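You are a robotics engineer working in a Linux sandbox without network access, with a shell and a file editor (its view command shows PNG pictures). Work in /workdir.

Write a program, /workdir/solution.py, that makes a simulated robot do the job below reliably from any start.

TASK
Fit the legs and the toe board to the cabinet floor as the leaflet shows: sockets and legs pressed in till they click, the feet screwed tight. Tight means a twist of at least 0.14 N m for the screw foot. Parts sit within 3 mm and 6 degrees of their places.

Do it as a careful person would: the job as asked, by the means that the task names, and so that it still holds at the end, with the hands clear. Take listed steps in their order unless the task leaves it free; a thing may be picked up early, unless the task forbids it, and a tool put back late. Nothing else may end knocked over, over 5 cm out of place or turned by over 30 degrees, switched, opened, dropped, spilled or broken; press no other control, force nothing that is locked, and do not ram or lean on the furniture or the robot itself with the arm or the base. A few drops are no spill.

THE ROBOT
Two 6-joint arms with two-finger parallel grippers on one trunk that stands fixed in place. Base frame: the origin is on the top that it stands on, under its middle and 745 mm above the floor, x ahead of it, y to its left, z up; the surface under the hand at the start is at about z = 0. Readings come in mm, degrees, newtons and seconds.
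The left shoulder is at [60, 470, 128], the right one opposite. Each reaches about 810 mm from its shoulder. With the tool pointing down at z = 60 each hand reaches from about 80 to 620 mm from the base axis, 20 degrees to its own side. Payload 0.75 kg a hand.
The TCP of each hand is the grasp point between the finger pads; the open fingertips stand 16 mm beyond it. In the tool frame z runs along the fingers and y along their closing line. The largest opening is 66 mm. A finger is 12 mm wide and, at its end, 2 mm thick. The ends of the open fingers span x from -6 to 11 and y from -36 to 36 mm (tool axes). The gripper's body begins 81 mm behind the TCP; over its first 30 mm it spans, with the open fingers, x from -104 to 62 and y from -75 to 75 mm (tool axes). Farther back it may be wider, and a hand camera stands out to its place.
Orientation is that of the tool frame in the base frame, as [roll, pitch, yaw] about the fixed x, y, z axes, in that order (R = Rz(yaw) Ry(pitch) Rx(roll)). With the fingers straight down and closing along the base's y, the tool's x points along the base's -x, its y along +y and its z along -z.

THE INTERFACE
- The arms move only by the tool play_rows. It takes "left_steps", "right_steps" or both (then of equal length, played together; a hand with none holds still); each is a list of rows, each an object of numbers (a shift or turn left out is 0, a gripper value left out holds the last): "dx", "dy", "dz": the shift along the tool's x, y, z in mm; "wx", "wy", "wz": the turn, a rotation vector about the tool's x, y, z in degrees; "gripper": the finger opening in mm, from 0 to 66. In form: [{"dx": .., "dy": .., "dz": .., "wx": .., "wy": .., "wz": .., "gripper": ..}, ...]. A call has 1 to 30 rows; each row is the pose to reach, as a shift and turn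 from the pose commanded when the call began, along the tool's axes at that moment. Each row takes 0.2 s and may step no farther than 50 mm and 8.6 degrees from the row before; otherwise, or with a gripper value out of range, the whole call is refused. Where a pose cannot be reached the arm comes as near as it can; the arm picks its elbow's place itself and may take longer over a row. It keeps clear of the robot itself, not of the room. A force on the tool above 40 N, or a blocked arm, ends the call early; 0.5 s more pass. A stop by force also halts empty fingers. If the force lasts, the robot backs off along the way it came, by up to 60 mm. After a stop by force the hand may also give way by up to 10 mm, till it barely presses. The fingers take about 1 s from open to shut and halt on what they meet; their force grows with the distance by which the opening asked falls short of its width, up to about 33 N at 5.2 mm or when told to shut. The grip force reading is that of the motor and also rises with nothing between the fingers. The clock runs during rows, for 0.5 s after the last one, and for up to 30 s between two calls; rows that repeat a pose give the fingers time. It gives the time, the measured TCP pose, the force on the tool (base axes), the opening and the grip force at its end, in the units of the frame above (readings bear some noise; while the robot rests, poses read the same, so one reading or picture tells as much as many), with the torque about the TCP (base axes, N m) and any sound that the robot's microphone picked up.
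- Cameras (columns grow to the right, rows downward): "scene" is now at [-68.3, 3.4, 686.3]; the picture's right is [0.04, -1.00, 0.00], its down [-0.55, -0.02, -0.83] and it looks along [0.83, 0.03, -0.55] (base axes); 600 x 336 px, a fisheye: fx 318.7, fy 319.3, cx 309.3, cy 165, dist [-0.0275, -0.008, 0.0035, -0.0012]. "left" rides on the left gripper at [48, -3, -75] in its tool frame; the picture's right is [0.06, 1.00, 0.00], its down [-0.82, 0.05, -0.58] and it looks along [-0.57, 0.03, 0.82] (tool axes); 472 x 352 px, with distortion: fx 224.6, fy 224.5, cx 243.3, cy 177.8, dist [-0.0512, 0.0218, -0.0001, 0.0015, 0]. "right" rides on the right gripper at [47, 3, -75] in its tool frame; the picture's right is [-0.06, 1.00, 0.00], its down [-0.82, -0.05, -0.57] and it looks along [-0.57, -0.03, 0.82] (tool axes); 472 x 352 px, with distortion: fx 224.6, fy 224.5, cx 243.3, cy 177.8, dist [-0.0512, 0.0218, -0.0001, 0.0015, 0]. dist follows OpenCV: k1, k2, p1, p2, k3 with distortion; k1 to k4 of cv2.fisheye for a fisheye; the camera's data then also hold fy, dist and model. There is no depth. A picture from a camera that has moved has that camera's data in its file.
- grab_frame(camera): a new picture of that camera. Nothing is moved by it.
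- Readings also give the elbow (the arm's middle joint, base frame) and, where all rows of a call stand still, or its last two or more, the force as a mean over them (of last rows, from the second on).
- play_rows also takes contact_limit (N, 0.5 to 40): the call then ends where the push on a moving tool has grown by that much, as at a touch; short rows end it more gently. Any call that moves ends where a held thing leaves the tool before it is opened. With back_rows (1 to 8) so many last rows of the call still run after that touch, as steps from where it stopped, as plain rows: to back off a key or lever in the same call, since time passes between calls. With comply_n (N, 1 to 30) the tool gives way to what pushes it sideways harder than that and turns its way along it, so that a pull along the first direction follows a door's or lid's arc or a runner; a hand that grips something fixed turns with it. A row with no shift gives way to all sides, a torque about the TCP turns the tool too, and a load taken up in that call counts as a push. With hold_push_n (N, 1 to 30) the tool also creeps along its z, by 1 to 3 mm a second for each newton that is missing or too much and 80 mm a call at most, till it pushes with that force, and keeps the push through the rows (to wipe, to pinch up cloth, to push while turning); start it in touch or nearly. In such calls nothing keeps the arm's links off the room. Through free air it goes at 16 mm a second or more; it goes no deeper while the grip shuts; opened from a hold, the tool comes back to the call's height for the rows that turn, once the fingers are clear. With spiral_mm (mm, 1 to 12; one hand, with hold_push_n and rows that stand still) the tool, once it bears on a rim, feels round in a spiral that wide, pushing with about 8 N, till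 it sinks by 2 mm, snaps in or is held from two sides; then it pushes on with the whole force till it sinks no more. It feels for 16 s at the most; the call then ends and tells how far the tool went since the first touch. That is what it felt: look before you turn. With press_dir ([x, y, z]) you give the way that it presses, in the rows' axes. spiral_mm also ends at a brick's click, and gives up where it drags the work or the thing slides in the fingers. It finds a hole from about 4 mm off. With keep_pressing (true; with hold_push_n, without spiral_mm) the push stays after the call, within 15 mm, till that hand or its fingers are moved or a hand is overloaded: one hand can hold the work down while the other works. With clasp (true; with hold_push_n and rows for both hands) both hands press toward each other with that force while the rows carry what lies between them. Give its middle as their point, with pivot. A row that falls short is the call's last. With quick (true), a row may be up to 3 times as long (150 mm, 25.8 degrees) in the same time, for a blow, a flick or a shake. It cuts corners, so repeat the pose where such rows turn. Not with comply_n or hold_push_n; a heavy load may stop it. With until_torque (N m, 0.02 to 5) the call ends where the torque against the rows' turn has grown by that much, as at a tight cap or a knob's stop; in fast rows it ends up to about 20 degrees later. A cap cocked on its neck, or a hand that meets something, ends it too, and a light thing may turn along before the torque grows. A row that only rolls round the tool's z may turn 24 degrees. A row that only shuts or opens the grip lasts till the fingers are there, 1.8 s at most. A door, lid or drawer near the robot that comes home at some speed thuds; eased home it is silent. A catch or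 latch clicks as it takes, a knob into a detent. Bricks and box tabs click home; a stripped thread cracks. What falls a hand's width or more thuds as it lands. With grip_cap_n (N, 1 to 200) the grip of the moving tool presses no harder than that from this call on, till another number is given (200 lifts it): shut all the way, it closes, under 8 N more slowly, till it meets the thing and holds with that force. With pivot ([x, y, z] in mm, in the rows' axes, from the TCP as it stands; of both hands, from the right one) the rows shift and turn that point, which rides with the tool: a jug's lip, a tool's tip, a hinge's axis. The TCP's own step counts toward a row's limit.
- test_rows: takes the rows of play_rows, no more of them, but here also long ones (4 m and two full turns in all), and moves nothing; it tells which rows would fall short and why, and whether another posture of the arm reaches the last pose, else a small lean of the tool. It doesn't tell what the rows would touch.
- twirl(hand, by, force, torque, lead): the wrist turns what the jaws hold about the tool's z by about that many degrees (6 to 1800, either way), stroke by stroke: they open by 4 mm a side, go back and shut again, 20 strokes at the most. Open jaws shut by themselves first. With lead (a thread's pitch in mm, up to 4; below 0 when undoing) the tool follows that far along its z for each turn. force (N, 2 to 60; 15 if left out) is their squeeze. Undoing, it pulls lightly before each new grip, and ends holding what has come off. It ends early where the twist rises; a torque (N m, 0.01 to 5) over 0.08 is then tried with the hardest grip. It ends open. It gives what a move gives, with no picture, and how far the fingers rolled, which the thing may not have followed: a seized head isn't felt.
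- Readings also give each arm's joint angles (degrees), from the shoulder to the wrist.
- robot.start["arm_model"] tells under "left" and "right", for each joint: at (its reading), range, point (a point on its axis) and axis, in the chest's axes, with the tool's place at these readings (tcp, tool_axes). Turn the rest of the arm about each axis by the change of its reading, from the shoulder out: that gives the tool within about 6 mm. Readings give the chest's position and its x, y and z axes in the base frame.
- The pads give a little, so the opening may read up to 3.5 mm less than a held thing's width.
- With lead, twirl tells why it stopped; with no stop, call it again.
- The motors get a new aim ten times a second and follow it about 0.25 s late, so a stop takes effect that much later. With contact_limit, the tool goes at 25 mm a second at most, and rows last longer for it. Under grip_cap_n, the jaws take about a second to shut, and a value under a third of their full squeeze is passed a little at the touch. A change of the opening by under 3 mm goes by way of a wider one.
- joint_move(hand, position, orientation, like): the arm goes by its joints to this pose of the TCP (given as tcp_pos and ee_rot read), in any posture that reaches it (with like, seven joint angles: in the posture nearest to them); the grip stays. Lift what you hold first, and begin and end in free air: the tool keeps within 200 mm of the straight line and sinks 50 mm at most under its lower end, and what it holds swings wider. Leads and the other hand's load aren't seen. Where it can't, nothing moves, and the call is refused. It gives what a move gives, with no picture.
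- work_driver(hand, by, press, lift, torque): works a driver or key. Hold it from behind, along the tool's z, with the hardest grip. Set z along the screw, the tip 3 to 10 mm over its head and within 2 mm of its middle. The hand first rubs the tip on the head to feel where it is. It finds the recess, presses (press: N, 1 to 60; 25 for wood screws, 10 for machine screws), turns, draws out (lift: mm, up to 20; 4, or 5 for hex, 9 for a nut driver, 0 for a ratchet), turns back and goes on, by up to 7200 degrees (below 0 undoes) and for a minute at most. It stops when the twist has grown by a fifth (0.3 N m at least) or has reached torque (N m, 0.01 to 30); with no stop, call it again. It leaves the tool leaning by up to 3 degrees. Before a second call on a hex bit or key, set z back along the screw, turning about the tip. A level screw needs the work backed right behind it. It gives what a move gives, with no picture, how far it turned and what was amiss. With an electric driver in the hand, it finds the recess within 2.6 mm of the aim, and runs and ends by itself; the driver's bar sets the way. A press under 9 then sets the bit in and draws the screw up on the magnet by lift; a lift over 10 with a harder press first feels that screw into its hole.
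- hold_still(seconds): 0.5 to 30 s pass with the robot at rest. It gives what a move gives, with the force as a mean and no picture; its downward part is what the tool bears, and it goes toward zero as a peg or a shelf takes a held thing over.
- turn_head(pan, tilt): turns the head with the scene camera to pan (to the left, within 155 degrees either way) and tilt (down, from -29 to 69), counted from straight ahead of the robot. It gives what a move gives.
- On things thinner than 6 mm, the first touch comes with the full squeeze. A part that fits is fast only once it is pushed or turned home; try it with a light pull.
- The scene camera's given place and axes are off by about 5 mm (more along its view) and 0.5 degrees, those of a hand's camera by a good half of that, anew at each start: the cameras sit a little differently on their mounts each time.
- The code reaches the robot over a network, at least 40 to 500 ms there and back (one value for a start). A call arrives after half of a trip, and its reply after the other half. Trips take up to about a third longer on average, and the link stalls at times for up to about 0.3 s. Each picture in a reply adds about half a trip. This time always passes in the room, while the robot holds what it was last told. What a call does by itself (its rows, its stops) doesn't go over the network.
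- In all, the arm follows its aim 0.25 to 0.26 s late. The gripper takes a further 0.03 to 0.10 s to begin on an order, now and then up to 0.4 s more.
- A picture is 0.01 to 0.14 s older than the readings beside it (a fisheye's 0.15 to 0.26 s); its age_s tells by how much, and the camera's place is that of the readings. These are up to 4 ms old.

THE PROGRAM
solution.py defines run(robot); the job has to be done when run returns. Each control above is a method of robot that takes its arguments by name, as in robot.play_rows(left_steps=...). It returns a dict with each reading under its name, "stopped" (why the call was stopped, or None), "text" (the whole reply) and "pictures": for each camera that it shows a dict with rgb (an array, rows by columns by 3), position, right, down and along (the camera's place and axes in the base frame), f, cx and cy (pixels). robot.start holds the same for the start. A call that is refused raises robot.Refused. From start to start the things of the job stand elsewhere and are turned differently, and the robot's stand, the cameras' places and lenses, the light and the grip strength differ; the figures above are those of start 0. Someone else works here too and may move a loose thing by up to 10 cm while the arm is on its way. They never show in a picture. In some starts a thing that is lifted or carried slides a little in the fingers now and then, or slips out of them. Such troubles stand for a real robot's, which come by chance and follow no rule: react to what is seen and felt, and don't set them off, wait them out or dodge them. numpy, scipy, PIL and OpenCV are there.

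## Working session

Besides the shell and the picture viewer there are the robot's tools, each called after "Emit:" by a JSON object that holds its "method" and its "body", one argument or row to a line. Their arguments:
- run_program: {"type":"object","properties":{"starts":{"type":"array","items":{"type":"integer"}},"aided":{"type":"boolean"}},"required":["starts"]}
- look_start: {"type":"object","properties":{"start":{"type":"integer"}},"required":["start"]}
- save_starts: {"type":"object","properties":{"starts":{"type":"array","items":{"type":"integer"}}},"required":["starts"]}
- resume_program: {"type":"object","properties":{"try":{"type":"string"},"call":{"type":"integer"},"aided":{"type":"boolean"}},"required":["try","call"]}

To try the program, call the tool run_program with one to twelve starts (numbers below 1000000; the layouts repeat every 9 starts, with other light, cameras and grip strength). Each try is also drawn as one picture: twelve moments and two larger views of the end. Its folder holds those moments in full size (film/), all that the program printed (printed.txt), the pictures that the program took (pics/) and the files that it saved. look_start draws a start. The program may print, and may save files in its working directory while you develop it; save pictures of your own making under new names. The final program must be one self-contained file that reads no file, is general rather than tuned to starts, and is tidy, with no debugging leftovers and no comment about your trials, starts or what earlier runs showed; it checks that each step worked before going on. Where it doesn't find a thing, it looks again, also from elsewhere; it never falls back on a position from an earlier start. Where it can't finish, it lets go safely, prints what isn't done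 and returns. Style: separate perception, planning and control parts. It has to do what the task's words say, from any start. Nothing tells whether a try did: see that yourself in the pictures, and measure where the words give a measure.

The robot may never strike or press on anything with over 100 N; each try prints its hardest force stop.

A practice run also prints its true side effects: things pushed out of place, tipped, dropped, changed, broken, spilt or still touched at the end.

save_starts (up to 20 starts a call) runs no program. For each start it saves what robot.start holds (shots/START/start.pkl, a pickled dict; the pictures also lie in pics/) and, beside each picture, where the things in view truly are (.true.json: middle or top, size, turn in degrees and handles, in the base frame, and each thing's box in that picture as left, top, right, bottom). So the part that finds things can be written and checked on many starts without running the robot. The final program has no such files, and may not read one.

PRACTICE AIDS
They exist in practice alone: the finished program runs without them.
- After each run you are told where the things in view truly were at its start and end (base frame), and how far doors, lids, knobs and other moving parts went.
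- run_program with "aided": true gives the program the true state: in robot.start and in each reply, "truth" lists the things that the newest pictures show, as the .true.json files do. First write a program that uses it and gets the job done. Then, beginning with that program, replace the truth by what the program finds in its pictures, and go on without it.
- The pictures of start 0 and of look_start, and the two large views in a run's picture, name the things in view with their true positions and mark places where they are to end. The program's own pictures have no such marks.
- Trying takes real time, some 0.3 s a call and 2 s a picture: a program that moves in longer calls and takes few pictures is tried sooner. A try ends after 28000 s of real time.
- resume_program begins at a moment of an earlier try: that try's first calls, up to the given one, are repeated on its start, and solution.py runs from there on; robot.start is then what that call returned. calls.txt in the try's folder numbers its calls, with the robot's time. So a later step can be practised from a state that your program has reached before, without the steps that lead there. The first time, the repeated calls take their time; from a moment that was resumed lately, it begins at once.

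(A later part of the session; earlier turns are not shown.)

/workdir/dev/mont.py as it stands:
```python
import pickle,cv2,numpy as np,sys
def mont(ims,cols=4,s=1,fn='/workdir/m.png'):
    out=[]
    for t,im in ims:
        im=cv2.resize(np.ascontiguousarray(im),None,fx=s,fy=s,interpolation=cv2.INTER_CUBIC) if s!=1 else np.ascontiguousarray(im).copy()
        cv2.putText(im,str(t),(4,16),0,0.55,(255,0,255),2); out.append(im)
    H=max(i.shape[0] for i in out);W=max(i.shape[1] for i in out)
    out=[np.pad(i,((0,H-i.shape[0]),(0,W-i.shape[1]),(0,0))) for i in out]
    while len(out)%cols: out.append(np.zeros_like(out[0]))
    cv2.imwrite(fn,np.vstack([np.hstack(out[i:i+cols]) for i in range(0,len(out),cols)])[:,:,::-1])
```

```bash
cd /workdir; cut -c1-230 runs/017_start291/trace.txt | sed -n 1,240p
```

```text
   1     1  resync> True
   3     6  resync> True
  10    16   find> ['easel [175.5 -12.1   0. ] lean [-0.  0.] yaw -1.0 z1.00 sup 0.85']
  10    16  glance> easel [(array([175.5, -12.1,   0. ]), np.float64(0.85))] missing {'socket': 4, 'leg': 4, 'clip': 2, 'foot': 4, 'board': 1}
  10    16 survey> [522.  82.  30.] missing {}
  12    22  look> l [-2.2  8.1 -1.7 -1.8  1.1  2.5] sup 0.83/403 
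  14    25  look> l [ 2.4  2.2 -0.3  0.   0.4  0.1] sup 0.90/212 
  16    29  look> l [-0.5 -1.6  0.4 -0.  -0.   0. ] sup 0.92/364 
  18    32  look> l [ 0.1 -0.4  0.6 -0.  -0.  -0. ] sup 0.95/259 
  18    32 calibrate> [-2.01 -1.34  2.46 -0.04 -0.   -0.14]
  21    41  look> r [ 9.3 11.3 -4.8  0.1  0.9  4.4] sup 0.92/432 
  23    45  look> r [ 1.7 -2.4  0.8 -0.6  0.  -0.1] sup 0.93/300 
  25    49  look> r [0.3 4.  0.5 0.2 0.4 0.2] sup 0.94/351 
  27    52  look> r [-0.2 -0.2 -0.5  0.   0.   0. ] sup 0.95/233 
  27    52 calibrate> [-3.5  -1.62  4.78  0.11 -0.08  0.08]
  27    52 fit ==== socket 2
  27    52  take_hold right cost 5.0 socket [ 550.8 -235.3   25. ] lean [0. 0.] tilt 24 daz -5
  29    57   look> r [-0.2  0.  -0.2  0.   0.   0. ] sup 0.82/226 socket [ 550.1 -235.1   25. ] lean [ 0. -0.] 0.70/117 est-true [ 0.1 -0.1 -0.5] true [550.0, -235.0, 33.0] y90.0 t0
  31    61   settle> [-0.3  0.7  0.2]
  32    62  take_hold> w 40.3 miss [-0.6  0.9 -0.3]
  33    64  put_down [460.  35.  41.] z-axis [0. 0. 1.] tilt 24 daz -1
  35    68   look> r [ 0.4 -0.1  0.1 -0.1 -0.   0. ] sup 0.90/382 socket [460.4  37.5  57.8] lean [-0.7 -1.3] 0.65/96 est-true [0.3 0.3 0.3] true [460.0, 37.0, 65.0] y121.0 t1
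  35    68     second opinion socket [460.   36.7  58.6] lean [-0.8  1.9] 0.73 est-true [-0.1 -0.   1.1] true [460.0, 37.0, 65.0] y121.0 t1
  37    72   bear> 1.0 miss [0.2 1.3 1.7] z 41.7 F [4.4 5.1 6.5] w 40.3 []
  41    76   look> r [-0.2 -0.   0.2  0.   0.   0. ] sup 0.88/443 socket [460.4  36.9  41. ] lean [ 0. -0.] 0.67/117 est-true [ 0.4 -0.1 -0.5] true [460.0, 37.0, 49.0] y122.0 t0
  41    76  take_hold left cost 0.9 socket [460.4  36.9  41. ] lean [ 0. -0.] tilt 18 daz 7
  44    88   look> l [-0.5  0.2 -0.5  0.   0.  -0. ] sup 0.91/417 socket [460.5  37.1  40.9] lean [ 0. -0.] 0.69/108 est-true [ 0.5  0.1 -0.6] true [460.0, 37.0, 49.0] y122.0 t0
  46    91   settle> [ 0.3 -0.5  0.1]
  47    93  take_hold> w 40.3 miss [-0.1 -0.4 -1. ]
  48    96 !! fit Trouble the left arm stopped in row 5 (left hand): the held thing left the tool; the commanded pose is now the measured one
  48    96 free_hand left socket [461.8  38.   71.9] lean [-0.1  0. ] w 0.0
  52   102 resync> True
  56   110  find> ['easel [175.3 -11.9   0. ] lean [-0. -0.] yaw -1.1 z1.00 sup 0.84']
  56   110 glance> easel [(array([175.3, -11.9,   0. ]), np.float64(0.84))] missing {'socket': 1}
  56   110 find> ['socket [483.5  70.1  43. ] lean [21.9 18.5] z0.87 sup 0.73']
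  56   110 examine [486.4  72.5  49.5]
  58   120  look> l [ 0.2  0.1 -0.  -0.  -0.   0. ] sup 0.94/310 
  58   120  find> ['socket [499.9  90.5  42.9] lean [16.7 23.3] z0.87 sup 0.72']
  58   120 examine> missing {} last socket [499.9  90.5  42.9] lean [16.7 23.3] 0.72 est-true [0.1 0.5 0.4] true [502.0, 93.0, 49.0] y125.0 t29
  58   120 fit ==== socket 2
  58   120  take_hold left cost 1.4 socket [499.9  90.5  42.9] lean [16.7 23.3] tilt 14 daz 75
  60   125   look> l [ 0.4  0.  -0.1 -0.1 -0.   0.1] sup 0.66/311 socket [498.8  91.3  43.6] lean [15.6 23.9] 0.14/110 est-true [-9.1 -8.6  1.1] true [510.0, 103.0, 49.0] y125.0 t29
  60   125     second opinion socket [508.1 100.7  42. ] lean [16.1 22. ] 0.68 est-true [ 0.3  0.5 -0.4] true [510.0, 103.0, 49.0] y125.0 t29
  62   128   look> l [-0.1 -0.  -0.1  0.  -0.   0. ] sup 0.87/308 socket [510.8 104.2  42.1] lean [16.3 21.8] 0.72/114 est-true [ 0.   0.  -0.3] true [513.0, 107.0, 49.0] y125.0 t29
  64   131   settle> [ 0.3 -0.3 -0.4]
  65   132  take_hold> w 40.9 miss [ 0.  -0.2 -1.2]
  66   134  put_in [605. 175.  30.] tilt 18 daz -2
  68   138   look> l [ 0.1  0.2 -0.2  0.  -0.  -0. ] sup 0.47/150 socket [607.7 174.   54.8] lean [ 1.1 -0.8] 0.09/83 est-true [-3.2  0.9 -2.7] true [611.0, 173.0, 65.0] y58.0 t9
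  68   138     second opinion socket [612.9 172.5  58.5] lean [-24.6  12.4] 0.52 est-true [-1.3  1.2  0. ] true [611.0, 173.0, 65.0] y58.0 t9
  68   138  !! put_in Trouble the left arm cannot reach [608. 187.  65.]
  68   138 free_hand left socket [612.9 172.5  58.5] lean [-24.6  12.4] w 40.9
  69   140  put_down [460. 105.  41.] z-axis [0. 0. 1.] tilt 11 daz 63
  71   144   look> l [-0.3 -0.4  0.2  0.   0.   0.1] sup 0.86/429 socket [459.4 104.8  55.1] lean [ 0.5 -0.7] 0.57/84 est-true [-0.5 -0.3  1.6] true [460.0, 105.0, 61.0] y108.0 t19
  73   148   bear> 1.0 miss [ 0.1 -0.7  3.1] z 43.1 F [ 8.2 -6.2 13.8] w 40.9 []
  74   149   bear> 3.0 miss [ 0.4 -1.   4.2] z 43.2 F [-2.1  1.7  9.6] w 40.9 []
  78   154   look> l [ 0.1  0.   0.1  0.   0.  -0. ] sup 0.78/544 socket [461.1 104.5  41. ] lean [0. 0.] 0.11/97 est-true [-9.9  2.5 -0.5] true [471.0, 102.0, 49.0] y110.0 t29
  78   154     second opinion socket [471.  102.2  41. ] lean [ 0. -0.] 0.40 est-true [ 0.   0.2 -0.5] true [471.0, 102.0, 49.0] y110.0 t29
  83   164  find> ['easel [175.4 -12.    0. ] lean [-0. -0.] yaw -1.1 z1.00 sup 0.85']
  83   164 glance> easel [(array([175.4, -12. ,   0. ]), np.float64(0.85))] missing {'socket': 1}
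  83   164 find> ['socket [490.  102.2  43. ] lean [28.5 -3.1] z0.87 sup 0.79']
  83   164 examine [493.7 101.8  49.5]
  85   174  look> l [-0.4  0.1 -0.   0.1 -0.  -0. ] sup 0.91/378 
  85   174  find> ['socket [515.2 103.2  42.8] lean [28.6  0.8] z0.87 sup 0.70']
  85   174 examine> missing {} last socket [515.2 103.2  42.8] lean [28.6  0.8] 0.70 est-true [-0.1  0.3  0.3] true [519.0, 103.0, 49.0] y110.0 t29
  85   174 fit ==== socket 2
  85   174  take_hold left cost 1.4 socket [515.2 103.2  42.8] lean [28.6  0.8] tilt 13 daz 30
  87   180   look> l [-0.1  0.  -0.   0.  -0.1  0. ] sup 0.65/232 socket [524.7 104.   47.3] lean [29.  1.] 0.39/129 est-true [-4.5  1.1  4.7] true [533.0, 103.0, 49.0] y110.0 t29
  87   180     second opinion socket [529.7 103.2  41.7] lean [27.1  1.3] 0.74 est-true [ 0.2  0.3 -0.7] true [533.0, 103.0, 49.0] y110.0 t29
  89   182   look> l [-0.4  0.   0.1  0.  -0.   0. ] sup 0.84/227 socket [534.5 103.3  42. ] lean [27.2  1.2] 0.74/129 est-true [ 0.   0.4 -0.4] true [538.0, 103.0, 49.0] y110.0 t29
  91   185   settle> [-0.1 -0.9 -0.4]
  92   187  take_hold> w 45.5 miss [ 0.5 -0.5 -1.4]
  93   189  put_in [605. 175.  30.] tilt 42 daz 28
  95   192   look> l [ 0.3  0.4  0.1  0.   0.  -0.1] sup 0.64/236 socket [606.2 173.4  54.7] lean [-0.4  0.6] 0.21/91 est-true [-3.9 -1.5 -0.9] true [610.0, 175.0, 63.0] y104.0 t18
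  95   192     second opinion socket [612.1 175.3  57.5] lean [-20.7  -2.2] 0.73 est-true [-0.6  0.   1.5] true [610.0, 175.0, 63.0] y104.0 t18
  98   199   settle> [ 0.5  0.6 -0.4]
  99   201   bear> 2 miss [0.8 0.2 2.4] z 37.4 F [-9.4  3.8  6. ] w 40.0 []
 100   202   bear> 3 miss [0.7 0.4 5.8] z 35.8 F [ 3.7 -3.  15.6] w 40.0 []
 101   204   bear> 8 miss [1.6 0.7 5.1] z 35.1 F [-3.9  3.2 15.7] w 40.0 []
 102   206   bear> 14 miss [2.4 1.2 4.2] z 34.2 F [ 6.7 -4.1 22.1] w 39.7 []
 103   207   bear> 20 miss [ 1.7  1.5 -0.2] z 29.8 F [-3.8  3.2 21.3] w 39.7 ['snap']
 104   209   bear> 26 miss [ 1.3  1.8 -0.8] z 29.2 F [ 7.1 -3.  29.3] w 40.0 ['snap']
 108   214   look> l [ 0.1  0.   0.1 -0.   0.   0. ] sup 0.81/218 socket [605.2 175.   29.9] lean [-0.3  0.4] 0.67/114 est-true [ 0.2  0.1 -0.6] true [605.0, 175.0, 38.0] y105.0 t0
 108   214 fit> ok
 108   214 fit ==== socket 0
 108   214  take_hold right cost 4.9 socket [ 636.  -234.6   25. ] lean [ 0. -0.] tilt 24 daz -2
 111   224   look> r [-0.   0.1  0.4  0.  -0.  -0. ] sup 0.79/207 socket [ 635.  -235.1   25. ] lean [ 0. -0.] 0.66/115 est-true [-0.  -0.1 -0.5] true [635.0, -235.0, 33.0] y90.0 t0
 113   227   settle> [-0.3  1.2 -1.8]
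 114   229  take_hold> w 40.3 miss [-0.6  0.3 -3.3]
 115   231  put_down [460.  35.  41.] z-axis [0. 0. 1.] tilt 24 daz -1
 117   235   look> r [-0.2 -0.2 -0.4 -0.  -0.   0.1] sup 0.86/381 socket [458.   37.9  55.8] lean [-0.6 -1.2] 0.61/104 est-true [-0.1 -0.3  0.3] true [458.0, 38.0, 63.0] y120.0 t0
 119   239   bear> 1.0 miss [-1.2  2.7  0.7] z 40.7 F [ 6.2  9.3 10.1] w 40.3 []
 123   244   look> r [0.  0.1 0.  0.  0.  0. ] sup 0.87/449 socket [459.1  38.1  41. ] lean [ 0. -0.] 0.65/120 est-true [ 0.1  0.1 -0.5] true [459.0, 38.0, 49.0] y121.0 t0
 123   244  take_hold left cost 0.9 socket [459.1  38.1  41. ] lean [ 0. -0.] tilt 12 daz -3
 126   256   look> l [ 0.1 -0.1 -0.1  0.   0.  -0. ] sup 0.88/493 socket [459.2  38.4  40.9] lean [ 0. -0.] 0.70/104 est-true [ 0.2  0.4 -0.6] true [459.0, 38.0, 49.0] y121.0 t0
 128   259   settle> [ 0.1 -0.5  0.2]
 129   261  take_hold> w 40.3 miss [-0.2  1.1 -3.8]
 130   263  put_in [475. 175.  30.] tilt 12 daz 15
 132   266   look> l [-0.1 -0.  -0.3 -0.  -0.  -0. ] sup 0.83/231 socket [476.4 172.6  56.2] lean [-0.7  0.7] 0.62/88 est-true [ 0.3  0.7 -0.3] true [476.0, 172.0, 64.0] y146.0 t1
 133   268   settle> [-0.2 -0.2  0.1]
 134   270   bear> 2 miss [0.1 0.  2.3] z 37.3 F [0.5 0.6 8.8] w 40.0 []
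 135   271   bear> 3 miss [-0.2  0.   4.4] z 34.4 F [-2.   0.9 13.5] w 40.0 []
 136   273   bear> 8 miss [-0.4  0.1  3.4] z 33.4 F [-5.6  4.1 16.1] w 40.0 []
 137   274   bear> 14 miss [-0.5  0.1  2.9] z 32.9 F [-0.9  1.1 19.3] w 40.0 []
 138   276   bear> 20 miss [-0.8  0.3 -1.1] z 28.9 F [ 2.8 -2.1 23. ] w 40.0 ['snap']
 139   277   bear> 26 miss [-0.8  0.3 -1.7] z 28.3 F [ 4.5 -2.3 28.4] w 40.0 ['snap']
 143   282   look> l [ 0.3 -0.2  0.3  0.   0.  -0. ] sup 0.73/303 socket [474.6 175.   29.5] lean [ 0.1 -0. ] 0.68/107 est-true [ 0.6  0.  -1. ] true [474.0, 175.0, 38.0] y146.0 t0
 143   282 fit> ok
 143   282 fit ==== socket 3
 143   282  take_hold right cost 1.4 socket [ 635.6 -149.7   25. ] lean [0. 0.] tilt 36 daz 1
 146   292   look> r [ 0.6  0.3 -0.1 -0.   0.  -0. ] sup 0.77/278 socket [ 635.3 -149.9   25. ] lean [ 0. -0.] 0.57/110 est-true [ 0.3  0.1 -0.5] true [635.0, -150.0, 33.0] y90.0 t0
 149   297   settle> [-0.1 -0.9 -1.4]
 150   298  take_hold> w 40.9 miss [-0.  -1.1 -2.8]
 151   300  put_in [605. -35.  30.] tilt 36 daz 2
 153   302   look> r [ 0.3 -0.3  0.  -0.   0.1 -0. ] sup 0.83/192 socket [603.4 -32.7  52.8] lean [-1.7 -1.4] 0.74/90 est-true [0.1 0.1 0.3] true [603.0, -33.0, 60.0] y100.0 t0
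 157   310   settle> [-0.2 -0.6 -0.7]
 158   312   bear> 2 miss [1.  1.2 0.9] z 35.9 F [ 8.1  5.4 10.5] w 40.9 []
 159   314   bear> 3 miss [0.9 1.2 5.8] z 35.8 F [-2.8 -1.4 10.7] w 40.9 []
 160   315   bear> 8 miss [1.8 2.  4.8] z 34.8 F [ 3.2  3.3 14.4] w 40.9 []
 161   317   bear> 14 miss [2.6 2.9 4.1] z 34.1 F [14.1 10.3 19.7] w 40.9 []
 162   318   bear> 20 miss [ 1.7  2.3 -0.5] z 29.5 F [ 9.1  8.2 22.2] w 40.9 ['snap']
 163   320   bear> 26 miss [ 0.9  2.  -0.6] z 29.4 F [-5.  -4.6 23.8] w 40.9 ['snap']
 167   325   look> r [ 0.1  0.1  0.1  0.   0.  -0. ] sup 0.81/258 socket [604.9 -35.2  30. ] lean [-0.1 -0.1] 0.67/126 est-true [ 0.9 -0.2  0.5] true [604.0, -35.0, 37.0] y100.0 t0
 167   325 fit> ok
 167   325 fit ==== socket 1
 167   325  take_hold right cost 0.9 socket [ 551.8 -150.2   25. ] lean [-0.  0.] tilt 12 daz -13
 169   329   look> r [-0.5 -0.3  0.3 -0.  -0.1  0. ] sup 0.84/348 socket [ 550.2 -150.    25.1] lean [0. 0.] 0.69/106 est-true [ 0.2 -0.  -0.4] true [550.0, -150.0, 33.0] y90.0 t0
 172   334   settle> [-0.7 -0.3 -1.6]
 173   336  take_hold> w 40.3 miss [-1.  -0.2 -1.7]
 174   338  put_in [475. -35.  30.] tilt 12 daz 4
 176   340   look> r [ 0.5  0.5 -0.1 -0.   0.   0. ] sup 0.88/402 socket [474.3 -33.4  53.3] lean [-0.1 -0.7] 0.64/91 est-true [ 1.2  0.5 -0.2] true [473.0, -34.0, 61.0] y121.0 t1
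 179   346   settle> [ 0.2 -0.7 -1.2]
 180   347   bear> 2 miss [1.6 1.4 5.7] z 40.7 F [ 5.5  5.6 14.6] w 40.0 []
 182   350   settle> [-0.  -0.2 -1.1]
 183   351   bear> 2 miss [-0.2  0.7  0. ] z 35.0 F [ 5.2  5.4 12.1] w 40.0 []
 184   353   bear> 3 miss [0.3 1.2 4.5] z 34.5 F [ 3.4  3.7 14.1] w 40.0 []
 185   355   bear> 8 miss [0.6 2.1 3.8] z 33.8 F [ 6.8  6.6 17.7] w 40.0 []
 186   356   bear> 14 miss [0.4 2.3 0. ] z 30.0 F [ 6.6  6.5 17.5] w 40.0 ['snap']
 187   358   bear> 20 miss [ 0.1  2.2 -1. ] z 29.0 F [-4.1 -5.3 19.6] w 40.0 ['snap']
 191   363   look> r [ 0.1  0.1  0.2 -0.  -0.   0. ] sup 0.88/455 socket [475.1 -35.2  30.2] lean [0.3 0.1] 0.65/108 est-true [ 1.1  0.8 -0.3] true [474.0, -36.0, 38.0] y123.0 t0
 191   363 fit> ok
 191   363 fit ==== leg 3
 191   363  take_hold left cost 2.2 leg [403.9 279.6  12. ] lean [0. 0.] tilt 54 daz 90
 194   373   look> l [ 0.5  0.3  0.1  0.   0.  -0. ] sup 0.53/167 leg [403.6 279.9  12. ] lean [-0.  0.] 0.46/130 est-true [ 0.6 -0.1 -0.3] true [403.0, 280.0, 46.0] y90.0 t0
 196   376   settle> [-0.4  0.2 -0. ]
 197   378  take_hold> w 31.6 miss [-0.5  0.5 -1.2]
 198   380  put_in [605. -35.  34.] tilt 54 daz 3
 200   386   look> l [-0.1  0.  -0.2 -0.   0.1 -0. ] sup 0.69/173 leg [605.2 -36.6  73.1] lean [-1.1  0.3] 0.33/56 est-true [-0.5  0.6 19.9] true [605.0, -37.0, 87.0] y-10.0 t1 | socket [604.7 -35.4  30. ] lean [-0.2 -0.2] 0.25/16
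 202   390   settle> [ 0.4 -0.2  0.9]
 203   392   bear> 2 miss [ 0.8 -1.1  4.3] z 54.3 F [ 2.1 -2.8  7.9] w 31.9 ['snap']
 209   402   settle> [-0.   0.2 -3.8]
 210   404   bear> 2 miss [ 1.7 -1.4  4.9] z 54.9 F [ 7.2 -6.8 10.3] w 31.9 ['snap']
 213   407   look> l [-0.  -0.2 -0.1 -0.  -0.   0. ] sup 0.70/251 leg [602.1 -33.6  57.1] lean [ 1.6 -1.2] 0.47/65 est-true [-0.   0.7 19.8] true [603.0, -35.0, 71.0] y-9.0 t2 | socket [604.7 -35.2  30.1] lean [-0.4 -0.2] 0.47/43 
 218   417   settle> [ 0.   0.7 -2.8]
 219   419   bear> 2 miss [ 1.4 -0.9  5.8] z 55.8 F [ 3.7 -2.2  7.9] w 31.9 ['snap']
 225   429   settle> [ 0.9 -0.2 -2.5]
 226   431   bear> 2 miss [ 1.7 -1.   6.4] z 56.4 F [ 2.7 -2.8  8.6] w 31.9 ['snap']
 232   441   settle> [-0.2  0.3 -2.1]
 233   443   bear> 2 miss [ 1.9 -1.1  6.5] z 56.5 F [-1.1  0.7  8. ] w 31.6 ['snap']
 236   446   look> l [ 0.2 -0.  -0.2 -0.   0.  -0. ] sup 0.75/239 leg [601.7 -33.2  56.9] lean [ 1.1 -0.9] 0.50/63 est-true [-0.7  0.3 20.6] true [603.0, -34.0, 70.0] y-6.0 t2 | socket [604.8 -35.1  30.4] lean [-0.5 -0.2] 0.40/35 
 241   456   settle> [-0.9 -0.2 -2. ]
 242   458   bear> 2 miss [ 1.4 -2.1  6.7] z 56.7 F [ 5.2 -7.3  9.1] w 31.6 ['snap']
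 248   467   settle> [ 1.5  1.2 -1.9]
 249   468   bear> 2 miss [ 3.6 -0.4  7. ] z 57.0 F [ 8.8 -8.4 10.2] w 31.3 ['snap']
 252   472   settle> [ 0.5  0.4 -1.7]
 253   474   bear> 2 miss [ 3.  -1.6  6.5] z 56.5 F [ 11.5 -11.    9.3] w 31.3 ['snap']
 259   481   settle> [-0.9  1.4 -0.4]
 260   483   bear> 2 miss [ 2.2 -0.9  7.1] z 57.1 F [ 4.1 -4.2  8.8] w 31.0 ['snap']
 261   484  !! put_in Trouble the leg does not go in
 261   484 free_hand left leg [600.7 -32.3  59.2] lean [ 0.6 -0.5] w 31.0
 262   486  put_down [555.  70.  30.] z-axis [0. 0. 1.] tilt 54 daz -32
 263   487  !! put_down Trouble the left arm stopped in row 4 (left hand): the force on the tool passed its limit at 40 N (the readings are from after the stop); the commanded pose is now the measured one
 268   494 resync> True
 272   502  find> ['easel [175.5 -12.4  -0. ] lean [-0. -0.] yaw -1.0 z1.00 sup 0.85']
 272   502 glance> easel [(array([175.5, -12.4,  -0. ]), np.float64(0.85))] missing {'leg': 1}
 272   502 find> ['leg [607.2 -29.1  30.1] lean [0. 0.] z1.00 sup 0.62', 'leg [392.3  13.5  46. ] lean [-2.4 57.2] z0.00 sup 0.28']
 272   502 examine [607.2 -29.1  63.8]
 274   512  look> r [-0.3 -0.6 -0.6 -0.   0.1 -0. ] sup 0.51/242 
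 274   512  find> ['leg [616.7   2.4  46. ] lean [14.  55.5] z0.00 sup 0.32']
 274   512 examine> missing {'leg': 1} last foot [635.2 356.2  34. ] lean [0. 0.] 0.73 est-true [-1.8 -1.8 -0.4] true [637.0, 358.0, 32.0] y90.0 t0
 274   512 examine [391.5  47.3  46. ]
 276   517  look> r [-0.5 -0.  -0.2  0.  -0.2 -0.1] sup 0.86/777 
 276   517  find> []
 276   517 examine> missing {'leg': 1} last foot [635.2 356.2  34. ] lean [0. 0.] 0.73 est-true [-1.8 -1.8 -0.4] true [637.0, 358.0, 32.0] y90.0 t0
 276   517 examine [597.4 -27.6  30. ]
 278   523  look> r [ 0.  -0.8  0.  -0.1  0.1  0.1] sup 0.55/401 
 278   523  find> ['leg [593.5  69.5  30. ] lean [0. 0.] z1.00 sup 0.18']
 278   523    second opinion leg [593.6  68.9  34.7] lean [-5.2  2.2] 0.41 est-true [ -9.4 101.3  -4.8] true [600.0, -31.0, 73.0] y4.0 t6
 278   523 examine> missing {'leg': 1} last foot [635.2 356.2  34. ] lean [0. 0.] 0.73 est-true [-1.8 -1.8 -0.4] true [637.0, 358.0, 32.0] y90.0 t0
 278   523 examine [620.3  24.   30. ]
 280   528  look> r [ 0.2 -0.1  0.2  0.  -0.  -0. ] sup 0.40/233 
 280   528  find> ['leg [629.1  21.1  46. ] lean [23.  52.5] z0.00 sup 0.34']
 280   528 examine> missing {'leg': 1} last foot [635.2 356.2  34. ] lean [0. 0.] 0.73 est-true [-1.8 -1.8 -0.4] true [637.0, 358.0, 32.0] y90.0 t0
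 280   528 examine [ 617.7 -126.    30. ]
 282   534  look> r [ 0.7  0.3 -0.  -0.  -0.  -0. ] sup 0.64/289 
 282   534  find> ['leg [601.5 -22.   46. ] lean [45.4 34.9] z0.00 sup 0.10']
 282   534 examine> missing {'leg': 1} last foot [635.2 356.2  34. ] lean [0. 0.] 0.73 est-true [-1.8 -1.8 -0.4] true [637.0, 358.0, 32.0] y90.0 t0
 282   534 examine [470.3  26.5  30. ]
 284   539  look> r [-0.1 -0.4  0.2 -0.  -0.   0. ] sup 0.77/432 
 284   539  find> []
 284   539 examine> missing {'leg': 1} last foot [635.2 356.2  34. ] lean [0. 0.] 0.73 est-true [-1.8 -1.8 -0.4] true [637.0, 358.0, 32.0] y90.0 t0
 284   539 examine [ 467.8 -123.5   30. ]
 286   544  look> r [ 0.2 -0.3 -0.1  0.  -0.   0. ] sup 0.78/291 
 286   544  find> []
 286   544 examine> missing {'leg': 1} last foot [635.2 356.2  34. ] lean [0. 0.] 0.73 est-true [-1.8 -1.8 -0.4] true [637.0, 358.0, 32.0] y90.0 t0
 286   544 examine [622.8 173.9  30. ]
 289   554  look> l [ 0.  -0.2  0.3 -0.   0.1  0.1] sup 0.83/232 
 289   554  find> []
 289   554 examine> missing {'leg': 1} last foot [635.2 356.2  34. ] lean [0. 0.] 0.73 est-true [-1.8 -1.8 -0.4] true [637.0, 358.0, 32.0] y90.0 t0
 289   554 examine [472.8 176.5  30. ]
 291   557  look> l [ 0.  -0.3  0.   0.1 -0.  -0.1] sup 0.78/259 
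 291   557  find> []
 291   557 examine> missing {'leg': 1} last foot [635.2 356.2  34. ] lean [0. 0.] 0.73 est-true [-1.8 -1.8 -0.4] true [637.0, 358.0, 32.0] y90.0 t0
 291   557 examine [ 615.2 -276.    30. ]
 294   566  look> r [ 0.1  0.4  0.   0.1 -0.   0. ] sup 0.86/144 
 294   566  find> []
 294   566 examine> missing {'leg': 1} last foot [635.2 356.2  34. ] lean [0. 0.] 0.73 est-true [-1.8 -1.8 -0.4] true [637.0, 358.0, 32.0] y90.0 t0
 294   566 examine [ 465.2 -273.5   30. ]
 296   570  look> r [-0.   0.3 -0.3 -0.   0.  -0. ] sup 0.90/131 
 296   570  find> []
 296   570 examine> missing {'leg': 1} last foot [635.2 356.2  34. ] lean [0. 0.] 0.73 est-true [-1.8 -1.8 -0.4] true [637.0, 358.0, 32.0] y90.0 t0
 296   570 examine [320.3  29.1  30. ]
 298   576  look> r [-0.5  0.2 -0.1  0.1 -0.   0. ] sup 0.79/433 
 298   576  find> []
 298   576 examine> missing {'leg': 1} last foot [635.2 356.2  34. ] lean [0. 0.] 0.73 est-true [-1.8 -1.8 -0.4] true [637.0, 358.0, 32.0] y90.0 t0
 298   576 examine [ 317.8 -120.9   30. ]
 300   580  look> r [-0.3 -0.1  0.1 -0.  -0.  -0. ] sup 0.68/159 
 300   580  find> []
 300   580 examine> missing {'leg': 1} last foot [635.2 356.2  34. ] lean [0. 0.] 0.73 est-true [-1.8 -1.8 -0.4] true [637.0, 358.0, 32.0] y90.0 t0
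 300   580 examine [322.9 179.   30. ]
 303   591  look> l [-0.4 -0.5 -0.4  0.  -0.   0.1] sup 0.79/541 
 303   591  find> []
 303   591 examine> missing {'leg': 1} last foot [635.2 356.2  34. ] lean [0. 0.] 0.73 est-true [-1.8 -1.8 -0.4] true [637.0, 358.0, 32.0] y90.0 t0
 303   591 examine [625.4 323.9  30. ]
 305   596  look> l [ 0.2  0.6  0.4 -0.   0.   0. ] sup 0.75/121 
 305   596  find> []
 305   596 examine> missing {'leg': 1} last foot [635.2 356.2  34. ] lean [0. 0.] 0.73 est-true [-1.8 -1.8 -0.4] true [637.0, 358.0, 32.0] y90.0 t0
 305   596 examine [ 315.2 -270.9   30. ]
 308   604  look> r [ 0.8 -0.   0.5 -0.  -0.1  0. ] sup 0.60/219 
 308   604  find> []
 308   604 examine> missing {'leg': 1} last foot [635.2 356.2  34. ] lean [0. 0.] 0.73 est-true [-1.8 -1.8 -0.4] true [637.0, 358.0, 32.0] y90.0 t0
```

```bash
cd /workdir; cut -c1-230 runs/017_start291/trace.txt | sed -n 240,370p | grep -v "examine> missing {'leg': 1} last foot\|find> \[\]"; cat dev/v2.py; python3 dev/v2.py 017_start291 "(194,200,213,236,68,95)" 3
```

```text
 308   604 examine [475.4 326.5  30. ]
 311   612  look> l [ 0.2  0.3  0.1  0.  -0.  -0.1] sup 0.71/115 
 311   612 examine [ 612.6 -426.    30. ]
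 314   619  look> r [-0.2 -0.2 -0.1 -0.   0.   0. ] sup 0.89/81 
 314   619 examine [ 462.7 -423.4   30. ]
 316   622  look> r [-0.  -0.1  0.2 -0.  -0.   0. ] sup 0.91/112 
 316   622 examine [325.4 329.   30. ]
 319   629  look> l [ 0.7 -0.3  0.6  0.1 -0.  -0.1] sup 0.60/285 
 319   629 examine [ 312.7 -420.9   30. ]
 322   637  look> r [ 0.6 -0.   0.  -0.2 -0.   0. ] sup 0.83/408 
 322   637 examine [627.9 473.9  30. ]
 325   644  look> l [-0.1 -0.3 -0.4 -0.1  0.1 -0. ] sup 0.78/90 
 325   644 examine [477.9 476.4  30. ]
 327   647  look> l [ 0.1 -0.  -0.8  0.1 -0.1  0.1] sup 0.70/147 
 327   647 examine [328. 479.  30.]
 329   652  look> l [ 0.6  0.6  0.1 -0.  -0.   0. ] sup 0.41/59 
 329   652 fit ==== leg 3
 329   652  take_hold left cost 2.1 leg [482.6 280.   12. ] lean [ 0. -0.] tilt 54 daz 65
 331   656   look> l [-0.2 -0.4  0.3 -0.  -0.  -0. ] sup 0.60/205 leg [482.6 279.6  12. ] lean [-0. -0.] 0.45/130 est-true [ 1.6 -0.4 -0.3] true [481.0, 280.0, 46.0] y90.0 t0
 333   660   settle> [-0.1  0.5  0.2]
 334   661  take_hold> w 31.0 miss [ 0.2  0.  -0.9]
 335   663  put_in [605. -35.  34.] tilt 54 daz -7
 337   669   look> l [ 0.3  0.1 -0.6 -0.   0.1 -0.2] sup 0.73/113 leg [610.8 -38.1 107.1] lean [-3.5  1.3] 0.48/39 est-true [-0.3 -2.2 -0.3] true [609.0, -35.0, 141.0] y-2.0 t3 | socket [604.8 -35.1  30.4] lean [-0.5 -0.2] 0.00/0 
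 337   669     second opinion leg [609.6 -34.5 106.1] lean [ 4.7 -5.2] 0.56 est-true [ 3.3 -2.6 -1.4] true [609.0, -35.0, 141.0] y-2.0 t3
 342   677   settle> [ 5.2  2.8 11.8]
 343   679   bear> 2 miss [ 4.3  1.9 21.5] z 71.7 F [-9.   6.5 14.4] w 30.7 []
 349   686   settle> [ 4.8  1.4 12.3]
 350   688   bear> 2 miss [ 3.8  2.2 21.4] z 71.5 F [-5.5  4.8 15.1] w 30.7 []
 353   691   look> l [-0.1  0.1 -0.1 -0.  -0.  -0. ] sup 0.44/142 leg [608.6 -32.8  72.5] lean [-0.4  0.2] 0.01/41 est-true [  0.4   1.4 -30.8] true [608.0, -34.0, 137.0] y-4.0 t3 | socket [604.8 -35.1  30.4] lean [-0.5 -0.2] 0.07
 353   691  !! put_in Trouble the leg is not to be seen in the fingers
 353   691 free_hand left leg [608.6 -32.8  72.5] lean [-0.4  0.2] w 30.7
 354   693  put_down [515.  20.  30.] z-axis [0. 0. 1.] tilt 65 daz -56
 356   697   look> l [-0.2 -0.1 -0.2 -0.1 -0.1 -0.1] sup 0.63/349 leg [514.5  20.3  40.8] lean [ 0.3 -0.7] 0.03/73 est-true [  1.7   0.9 -30.5] true [513.0, 19.0, 105.0] y-54.0 t4
 358   701   bear> 1.0 miss [-0.9  1.1 -3.7] z 25.3 F [ 2.  -0.4  2.5] w 30.7 []
 362   706   look> l [ 0.  -0.   0.2  0.   0.  -0. ] sup 0.62/318 leg [512.5  21.1  29.8] lean [-0.  0.] 0.48/122 est-true [ 0.5  1.1 -0.4] true [512.0, 20.0, 64.0] y-55.0 t0
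 367   717  find> ['easel [175.4 -12.2   0. ] lean [-0. -0.] yaw -1.0 z1.00 sup 0.85']
 367   717 glance> easel [(array([175.4, -12.2,   0. ]), np.float64(0.85))] missing {'leg': 1}
 367   717 find> ['leg [610.3 -34.9  30. ] lean [ 0. -0.] z1.00 sup 0.53', 'leg [388.2  58.9  46. ] lean [ 1.1 57.3] z0.00 sup 0.28']
 367   717 examine [610.3 -34.9  63.8]
 369   726  look> l [-0.4  0.3 -0.2  0.   0.   0. ] sup 0.77/267 
 369   726  find> ['leg [610.9 -41.2  46. ] lean [ 48.  -31.2] z0.00 sup 0.30']
 369   726    second opinion leg [610.7 -40.7  50.1] lean [ 46.1 -33.1] 0.43 est-true [ 32.5 -25.7 -22.5] true [605.0, -35.0, 68.0] y3.0 t0
 369   726 examine> missing {} last leg [610.7 -40.7  50.1] lean [ 46.1 -33.1] 0.43 est-true [ 32.5 -25.7 -22.5] true [605.0, -35.0, 68.0] y3.0 t0
 369   726 fit ==== leg 3
 369   726  take_hold right cost 1.1 leg [512.5  21.1  29.8] lean [-0.  0.] tilt 42 daz 13
 372   740   look> r [-0.3  0.1 -0.2  0.1  0.1  0. ] sup 0.81/416 leg [512.3  19.3  29.9] lean [-0.  0.] 0.74/132 est-true [ 0.3 -0.7 -0.3] true [512.0, 20.0, 64.0] y-55.0 t0
 376   746   settle> [ 0.1 -1.3 -0.1]
 377   748  take_hold> w 31.3 miss [-0.  -0.2 -0.9]
 378   750  put_in [605. -35.  34.] tilt 42 daz -8
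 380   752   look> r [-0.2  0.   0.   0.1  0.   0. ] sup 0.65/322 leg [585.2 -13.4  66.7] lean [ 0.4 -2.1] 0.53/145 est-true [0.4 0.3 0.4] true [585.0, -15.0, 100.0] y-84.0 t2 | socket [604.9 -35.3  30.4] lean [-0.6  0.1] 0.27/34 
 384   759   !! settle Trouble the right arm stopped in row 2 (right hand): the arm was blocked (hand on something outside); the commanded pose is now the measured one
 384   759 free_hand right leg [587.9 -13.6  62.8] lean [-0.7 -3.6] w 31.6
 385   760  put_down [450.  70.  30.] z-axis [0. 0. 1.] tilt 40 daz 6
 386   761   resync> True
 388   764   look> r [-1.   0.3  0.1 -0.  -0.1 -0.2] sup 0.72/354 leg [450.7  68.6  42.5] lean [0.  0.9] 0.48/166 est-true [-0.2 -0.9  0.3] true [451.0, 70.0, 76.0] y-47.0 t3
 390   768   bear> 1.0 miss [ 3.2 -1.5  2.5] z 31.5 F [1.1 2.1 3.2] w 30.7 []
 394   773   look> r [ 0.   0.2 -0.2  0.   0.  -0. ] sup 0.86/418 leg [453.2  67.4  30.1] lean [0. 0.] 0.73/126 est-true [-0.8 -0.6 -0.2] true [454.0, 68.0, 64.0] y-47.0 t0
 399   784  find> ['easel [175.1 -11.7   0. ] lean [-0. -0.] yaw -1.0 z1.00 sup 0.85']
 399   784 glance> easel [(array([175.1, -11.7,   0. ]), np.float64(0.85))] missing {'leg': 1}
 399   784 find> ['leg [591.4 -33.6  46. ] lean [56.8 -7.3] z0.00 sup 0.39', 'leg [388.1  50.6  46. ] lean [ 1.1 57.3] z0.00 sup 0.26']
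 399   784 examine [624.8 -38.5  46. ]
 401   794  look> r [-0.2 -0.2 -0.2 -0.  -0.   0.1] sup 0.47/229 
 401   794  find> ['leg [627.9  13.3  46. ] lean [16.5 54.9] z0.00 sup 0.31']
 401   794 examine [389.3  84.3  46. ]
 403   799  look> r [ 0.2  0.2 -0.1  0.   0.  -0. ] sup 0.87/411 
 403   799 examine [597.4 -27.6  30. ]
 405   803  look> r [ 0.2 -0.3  0.2 -0.  -0.   0.1] sup 0.58/261 
 405   803  find> ['leg [614.3 -31.5  46. ] lean [53.2 21.3] z0.00 sup 0.16']
 405   803    second opinion leg [614.6 -32.7  52.2] lean [50.  27.4] 0.38 est-true [ 35.3  22.  -21.9] true [609.0, -39.0, 71.0] y2.0 t6
 405   803 examine [620.3  24.   30. ]
 407   807  look> r [-0.   0.1 -0.2  0.  -0.  -0. ] sup 0.63/243 
 407   807  find> ['leg [615.8 -35.7  46. ] lean [57.2 -3.3] z0.00 sup 0.00']
 407   807 examine [ 617.7 -126.    30. ]
 409   812  look> r [-0.4 -0.   0.2 -0.1  0.1  0.1] sup 0.69/300 
 409   812  find> ['leg [612.5 -25.4  30. ] lean [0. 0.] z1.00 sup 0.30']
 409   812    second opinion leg [608.6 -26.4  35. ] lean [ 3.9 -5.6] 0.60 est-true [ 1.8  8.2 -2.5] true [609.0, -38.0, 71.0] y2.0 t6
 409   812 examine> missing {} last leg [608.6 -26.4  35. ] lean [ 3.9 -5.6] 0.60 est-true [ 1.8  8.2 -2.5] true [609.0, -38.0, 71.0] y2.0 t6
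 409   812 fit ==== leg 3
 409   812  take_hold right cost 1.1 leg [453.2  67.4  30.1] lean [0. 0.] tilt 42 daz 7
 411   817   look> r [ 0.2  0.3 -0.1  0.   0.  -0.1] sup 0.84/424 leg [453.2  67.3  30.1] lean [-0.  0.] 0.73/132 est-true [-0.8 -0.7 -0.1] true [454.0, 68.0, 64.0] y-47.0 t0
 416   825   settle> [ 0.4 -1.6 -3. ]
 417   827  take_hold> w 30.7 miss [ 0.7 -1.7 -3.1]
 418   829  put_in [605. -35.  34.] tilt 41 daz -9
 418   829  !! put_in Trouble no clear way for the right arm to [604. -24. 120.]
 418   829 free_hand right leg [454.5  66.8  71.3] lean [-0.2  0.1] w 30.7
 419   830  put_down [515.  20.  30.] z-axis [0. 0. 1.] tilt 41 daz -7
 421   833   look> r [-0.  0.  0. -0. -0.  0.] sup 0.53/269 leg [517.4  17.2  42.6] lean [-0.6 -0.7] 0.50/151 est-true [-1.  -0.2  0.4] true [518.0, 17.0, 76.0] y-66.0 t0
 421   833     second opinion leg [518.7  18.2  42.6] lean [-1.2 -1.3] 0.59 est-true [0.  0.5 0.4] true [518.0, 17.0, 76.0] y-66.0 t0
 423   836   bear> 1.0 miss [ 1.2 -0.1  1.8] z 30.8 F [2.9 3.1 6.5] w 30.7 []
 427   842   look> r [-0.  -0.  -0.2  0.   0.  -0. ] sup 0.74/358 leg [515.1  18.9  30.1] lean [-0.  0.] 0.79/136 est-true [-0.9 -0.1 -0.2] true [516.0, 19.0, 64.0] y-66.0 t0
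 432   852  find> ['easel [175.1 -11.6   0.1] lean [-0. -0.] yaw -1.0 z1.00 sup 0.84']
 432   852 glance> easel [(array([175.1, -11.6,   0.1]), np.float64(0.84))] missing {}
 432   852 fit ==== leg 3
 432   852  take_hold right cost 1.1 leg [515.1  18.9  30.1] lean [-0.  0.] tilt 42 daz 13
 434   858   look> r [ 0.  -0.  -0.1 -0.  -0.  -0. ] sup 0.81/386 leg [515.3  18.3  30.1] lean [-0. -0.] 0.77/130 est-true [-0.7 -0.7 -0.1] true [516.0, 19.0, 64.0] y-66.0 t0
 436   862   settle> [-0.1  0.2  0.2]
 437   864  take_hold> w 31.3 miss [-0.1  0.1 -0.2]
 438   866  put_in [605. -35.  34.] tilt 42 daz -8
 438   866  !! put_in Trouble no clear way for the right arm to [605. -23. 123.]
 438   866 free_hand right leg [514.7  18.3  70.5] lean [0.  0.2] w 31.3
 439   867  put_down [515.  20.  30.] z-axis [0. 0. 1.] tilt 42 daz 13
 441   869   look> r [-0.1 -0.   0.1  0.  -0.   0. ] sup 0.65/267 leg [517.1  20.3  42.6] lean [-0.1 -0.4] 0.61/159 est-true [0.1 1.1 0.4] true [517.0, 19.0, 76.0] y-66.0 t0
 443   873   bear> 1.0 miss [ 1.7 -1.4  1.2] z 30.2 F [0.3 0.1 5.5] w 31.3 []
 447   878   look> r [-0.  -0.   0.2  0.  -0.  -0. ] sup 0.83/378 leg [517.6  18.   30. ] lean [-0. -0.] 0.75/130 est-true [-0.4 -1.  -0.2] true [518.0, 19.0, 64.0] y-66.0 t0
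import sys,glob,cv2
from mont import mont
run=sys.argv[1]; fs=sorted(glob.glob(f'/workdir/runs/{run}/fit_*.jpg'))
if len(sys.argv)>2 and sys.argv[2]!='all': fs=[f for f in fs if int(f.split('fit_')[1][:4]) in eval(sys.argv[2])]
cols=int(sys.argv[3]) if len(sys.argv)>3 else 3
mont([(f.split('fit_')[1][:-4],cv2.imread(f)[:,:,::-1]) for f in fs],cols,min(1,1980/cols/944))
```

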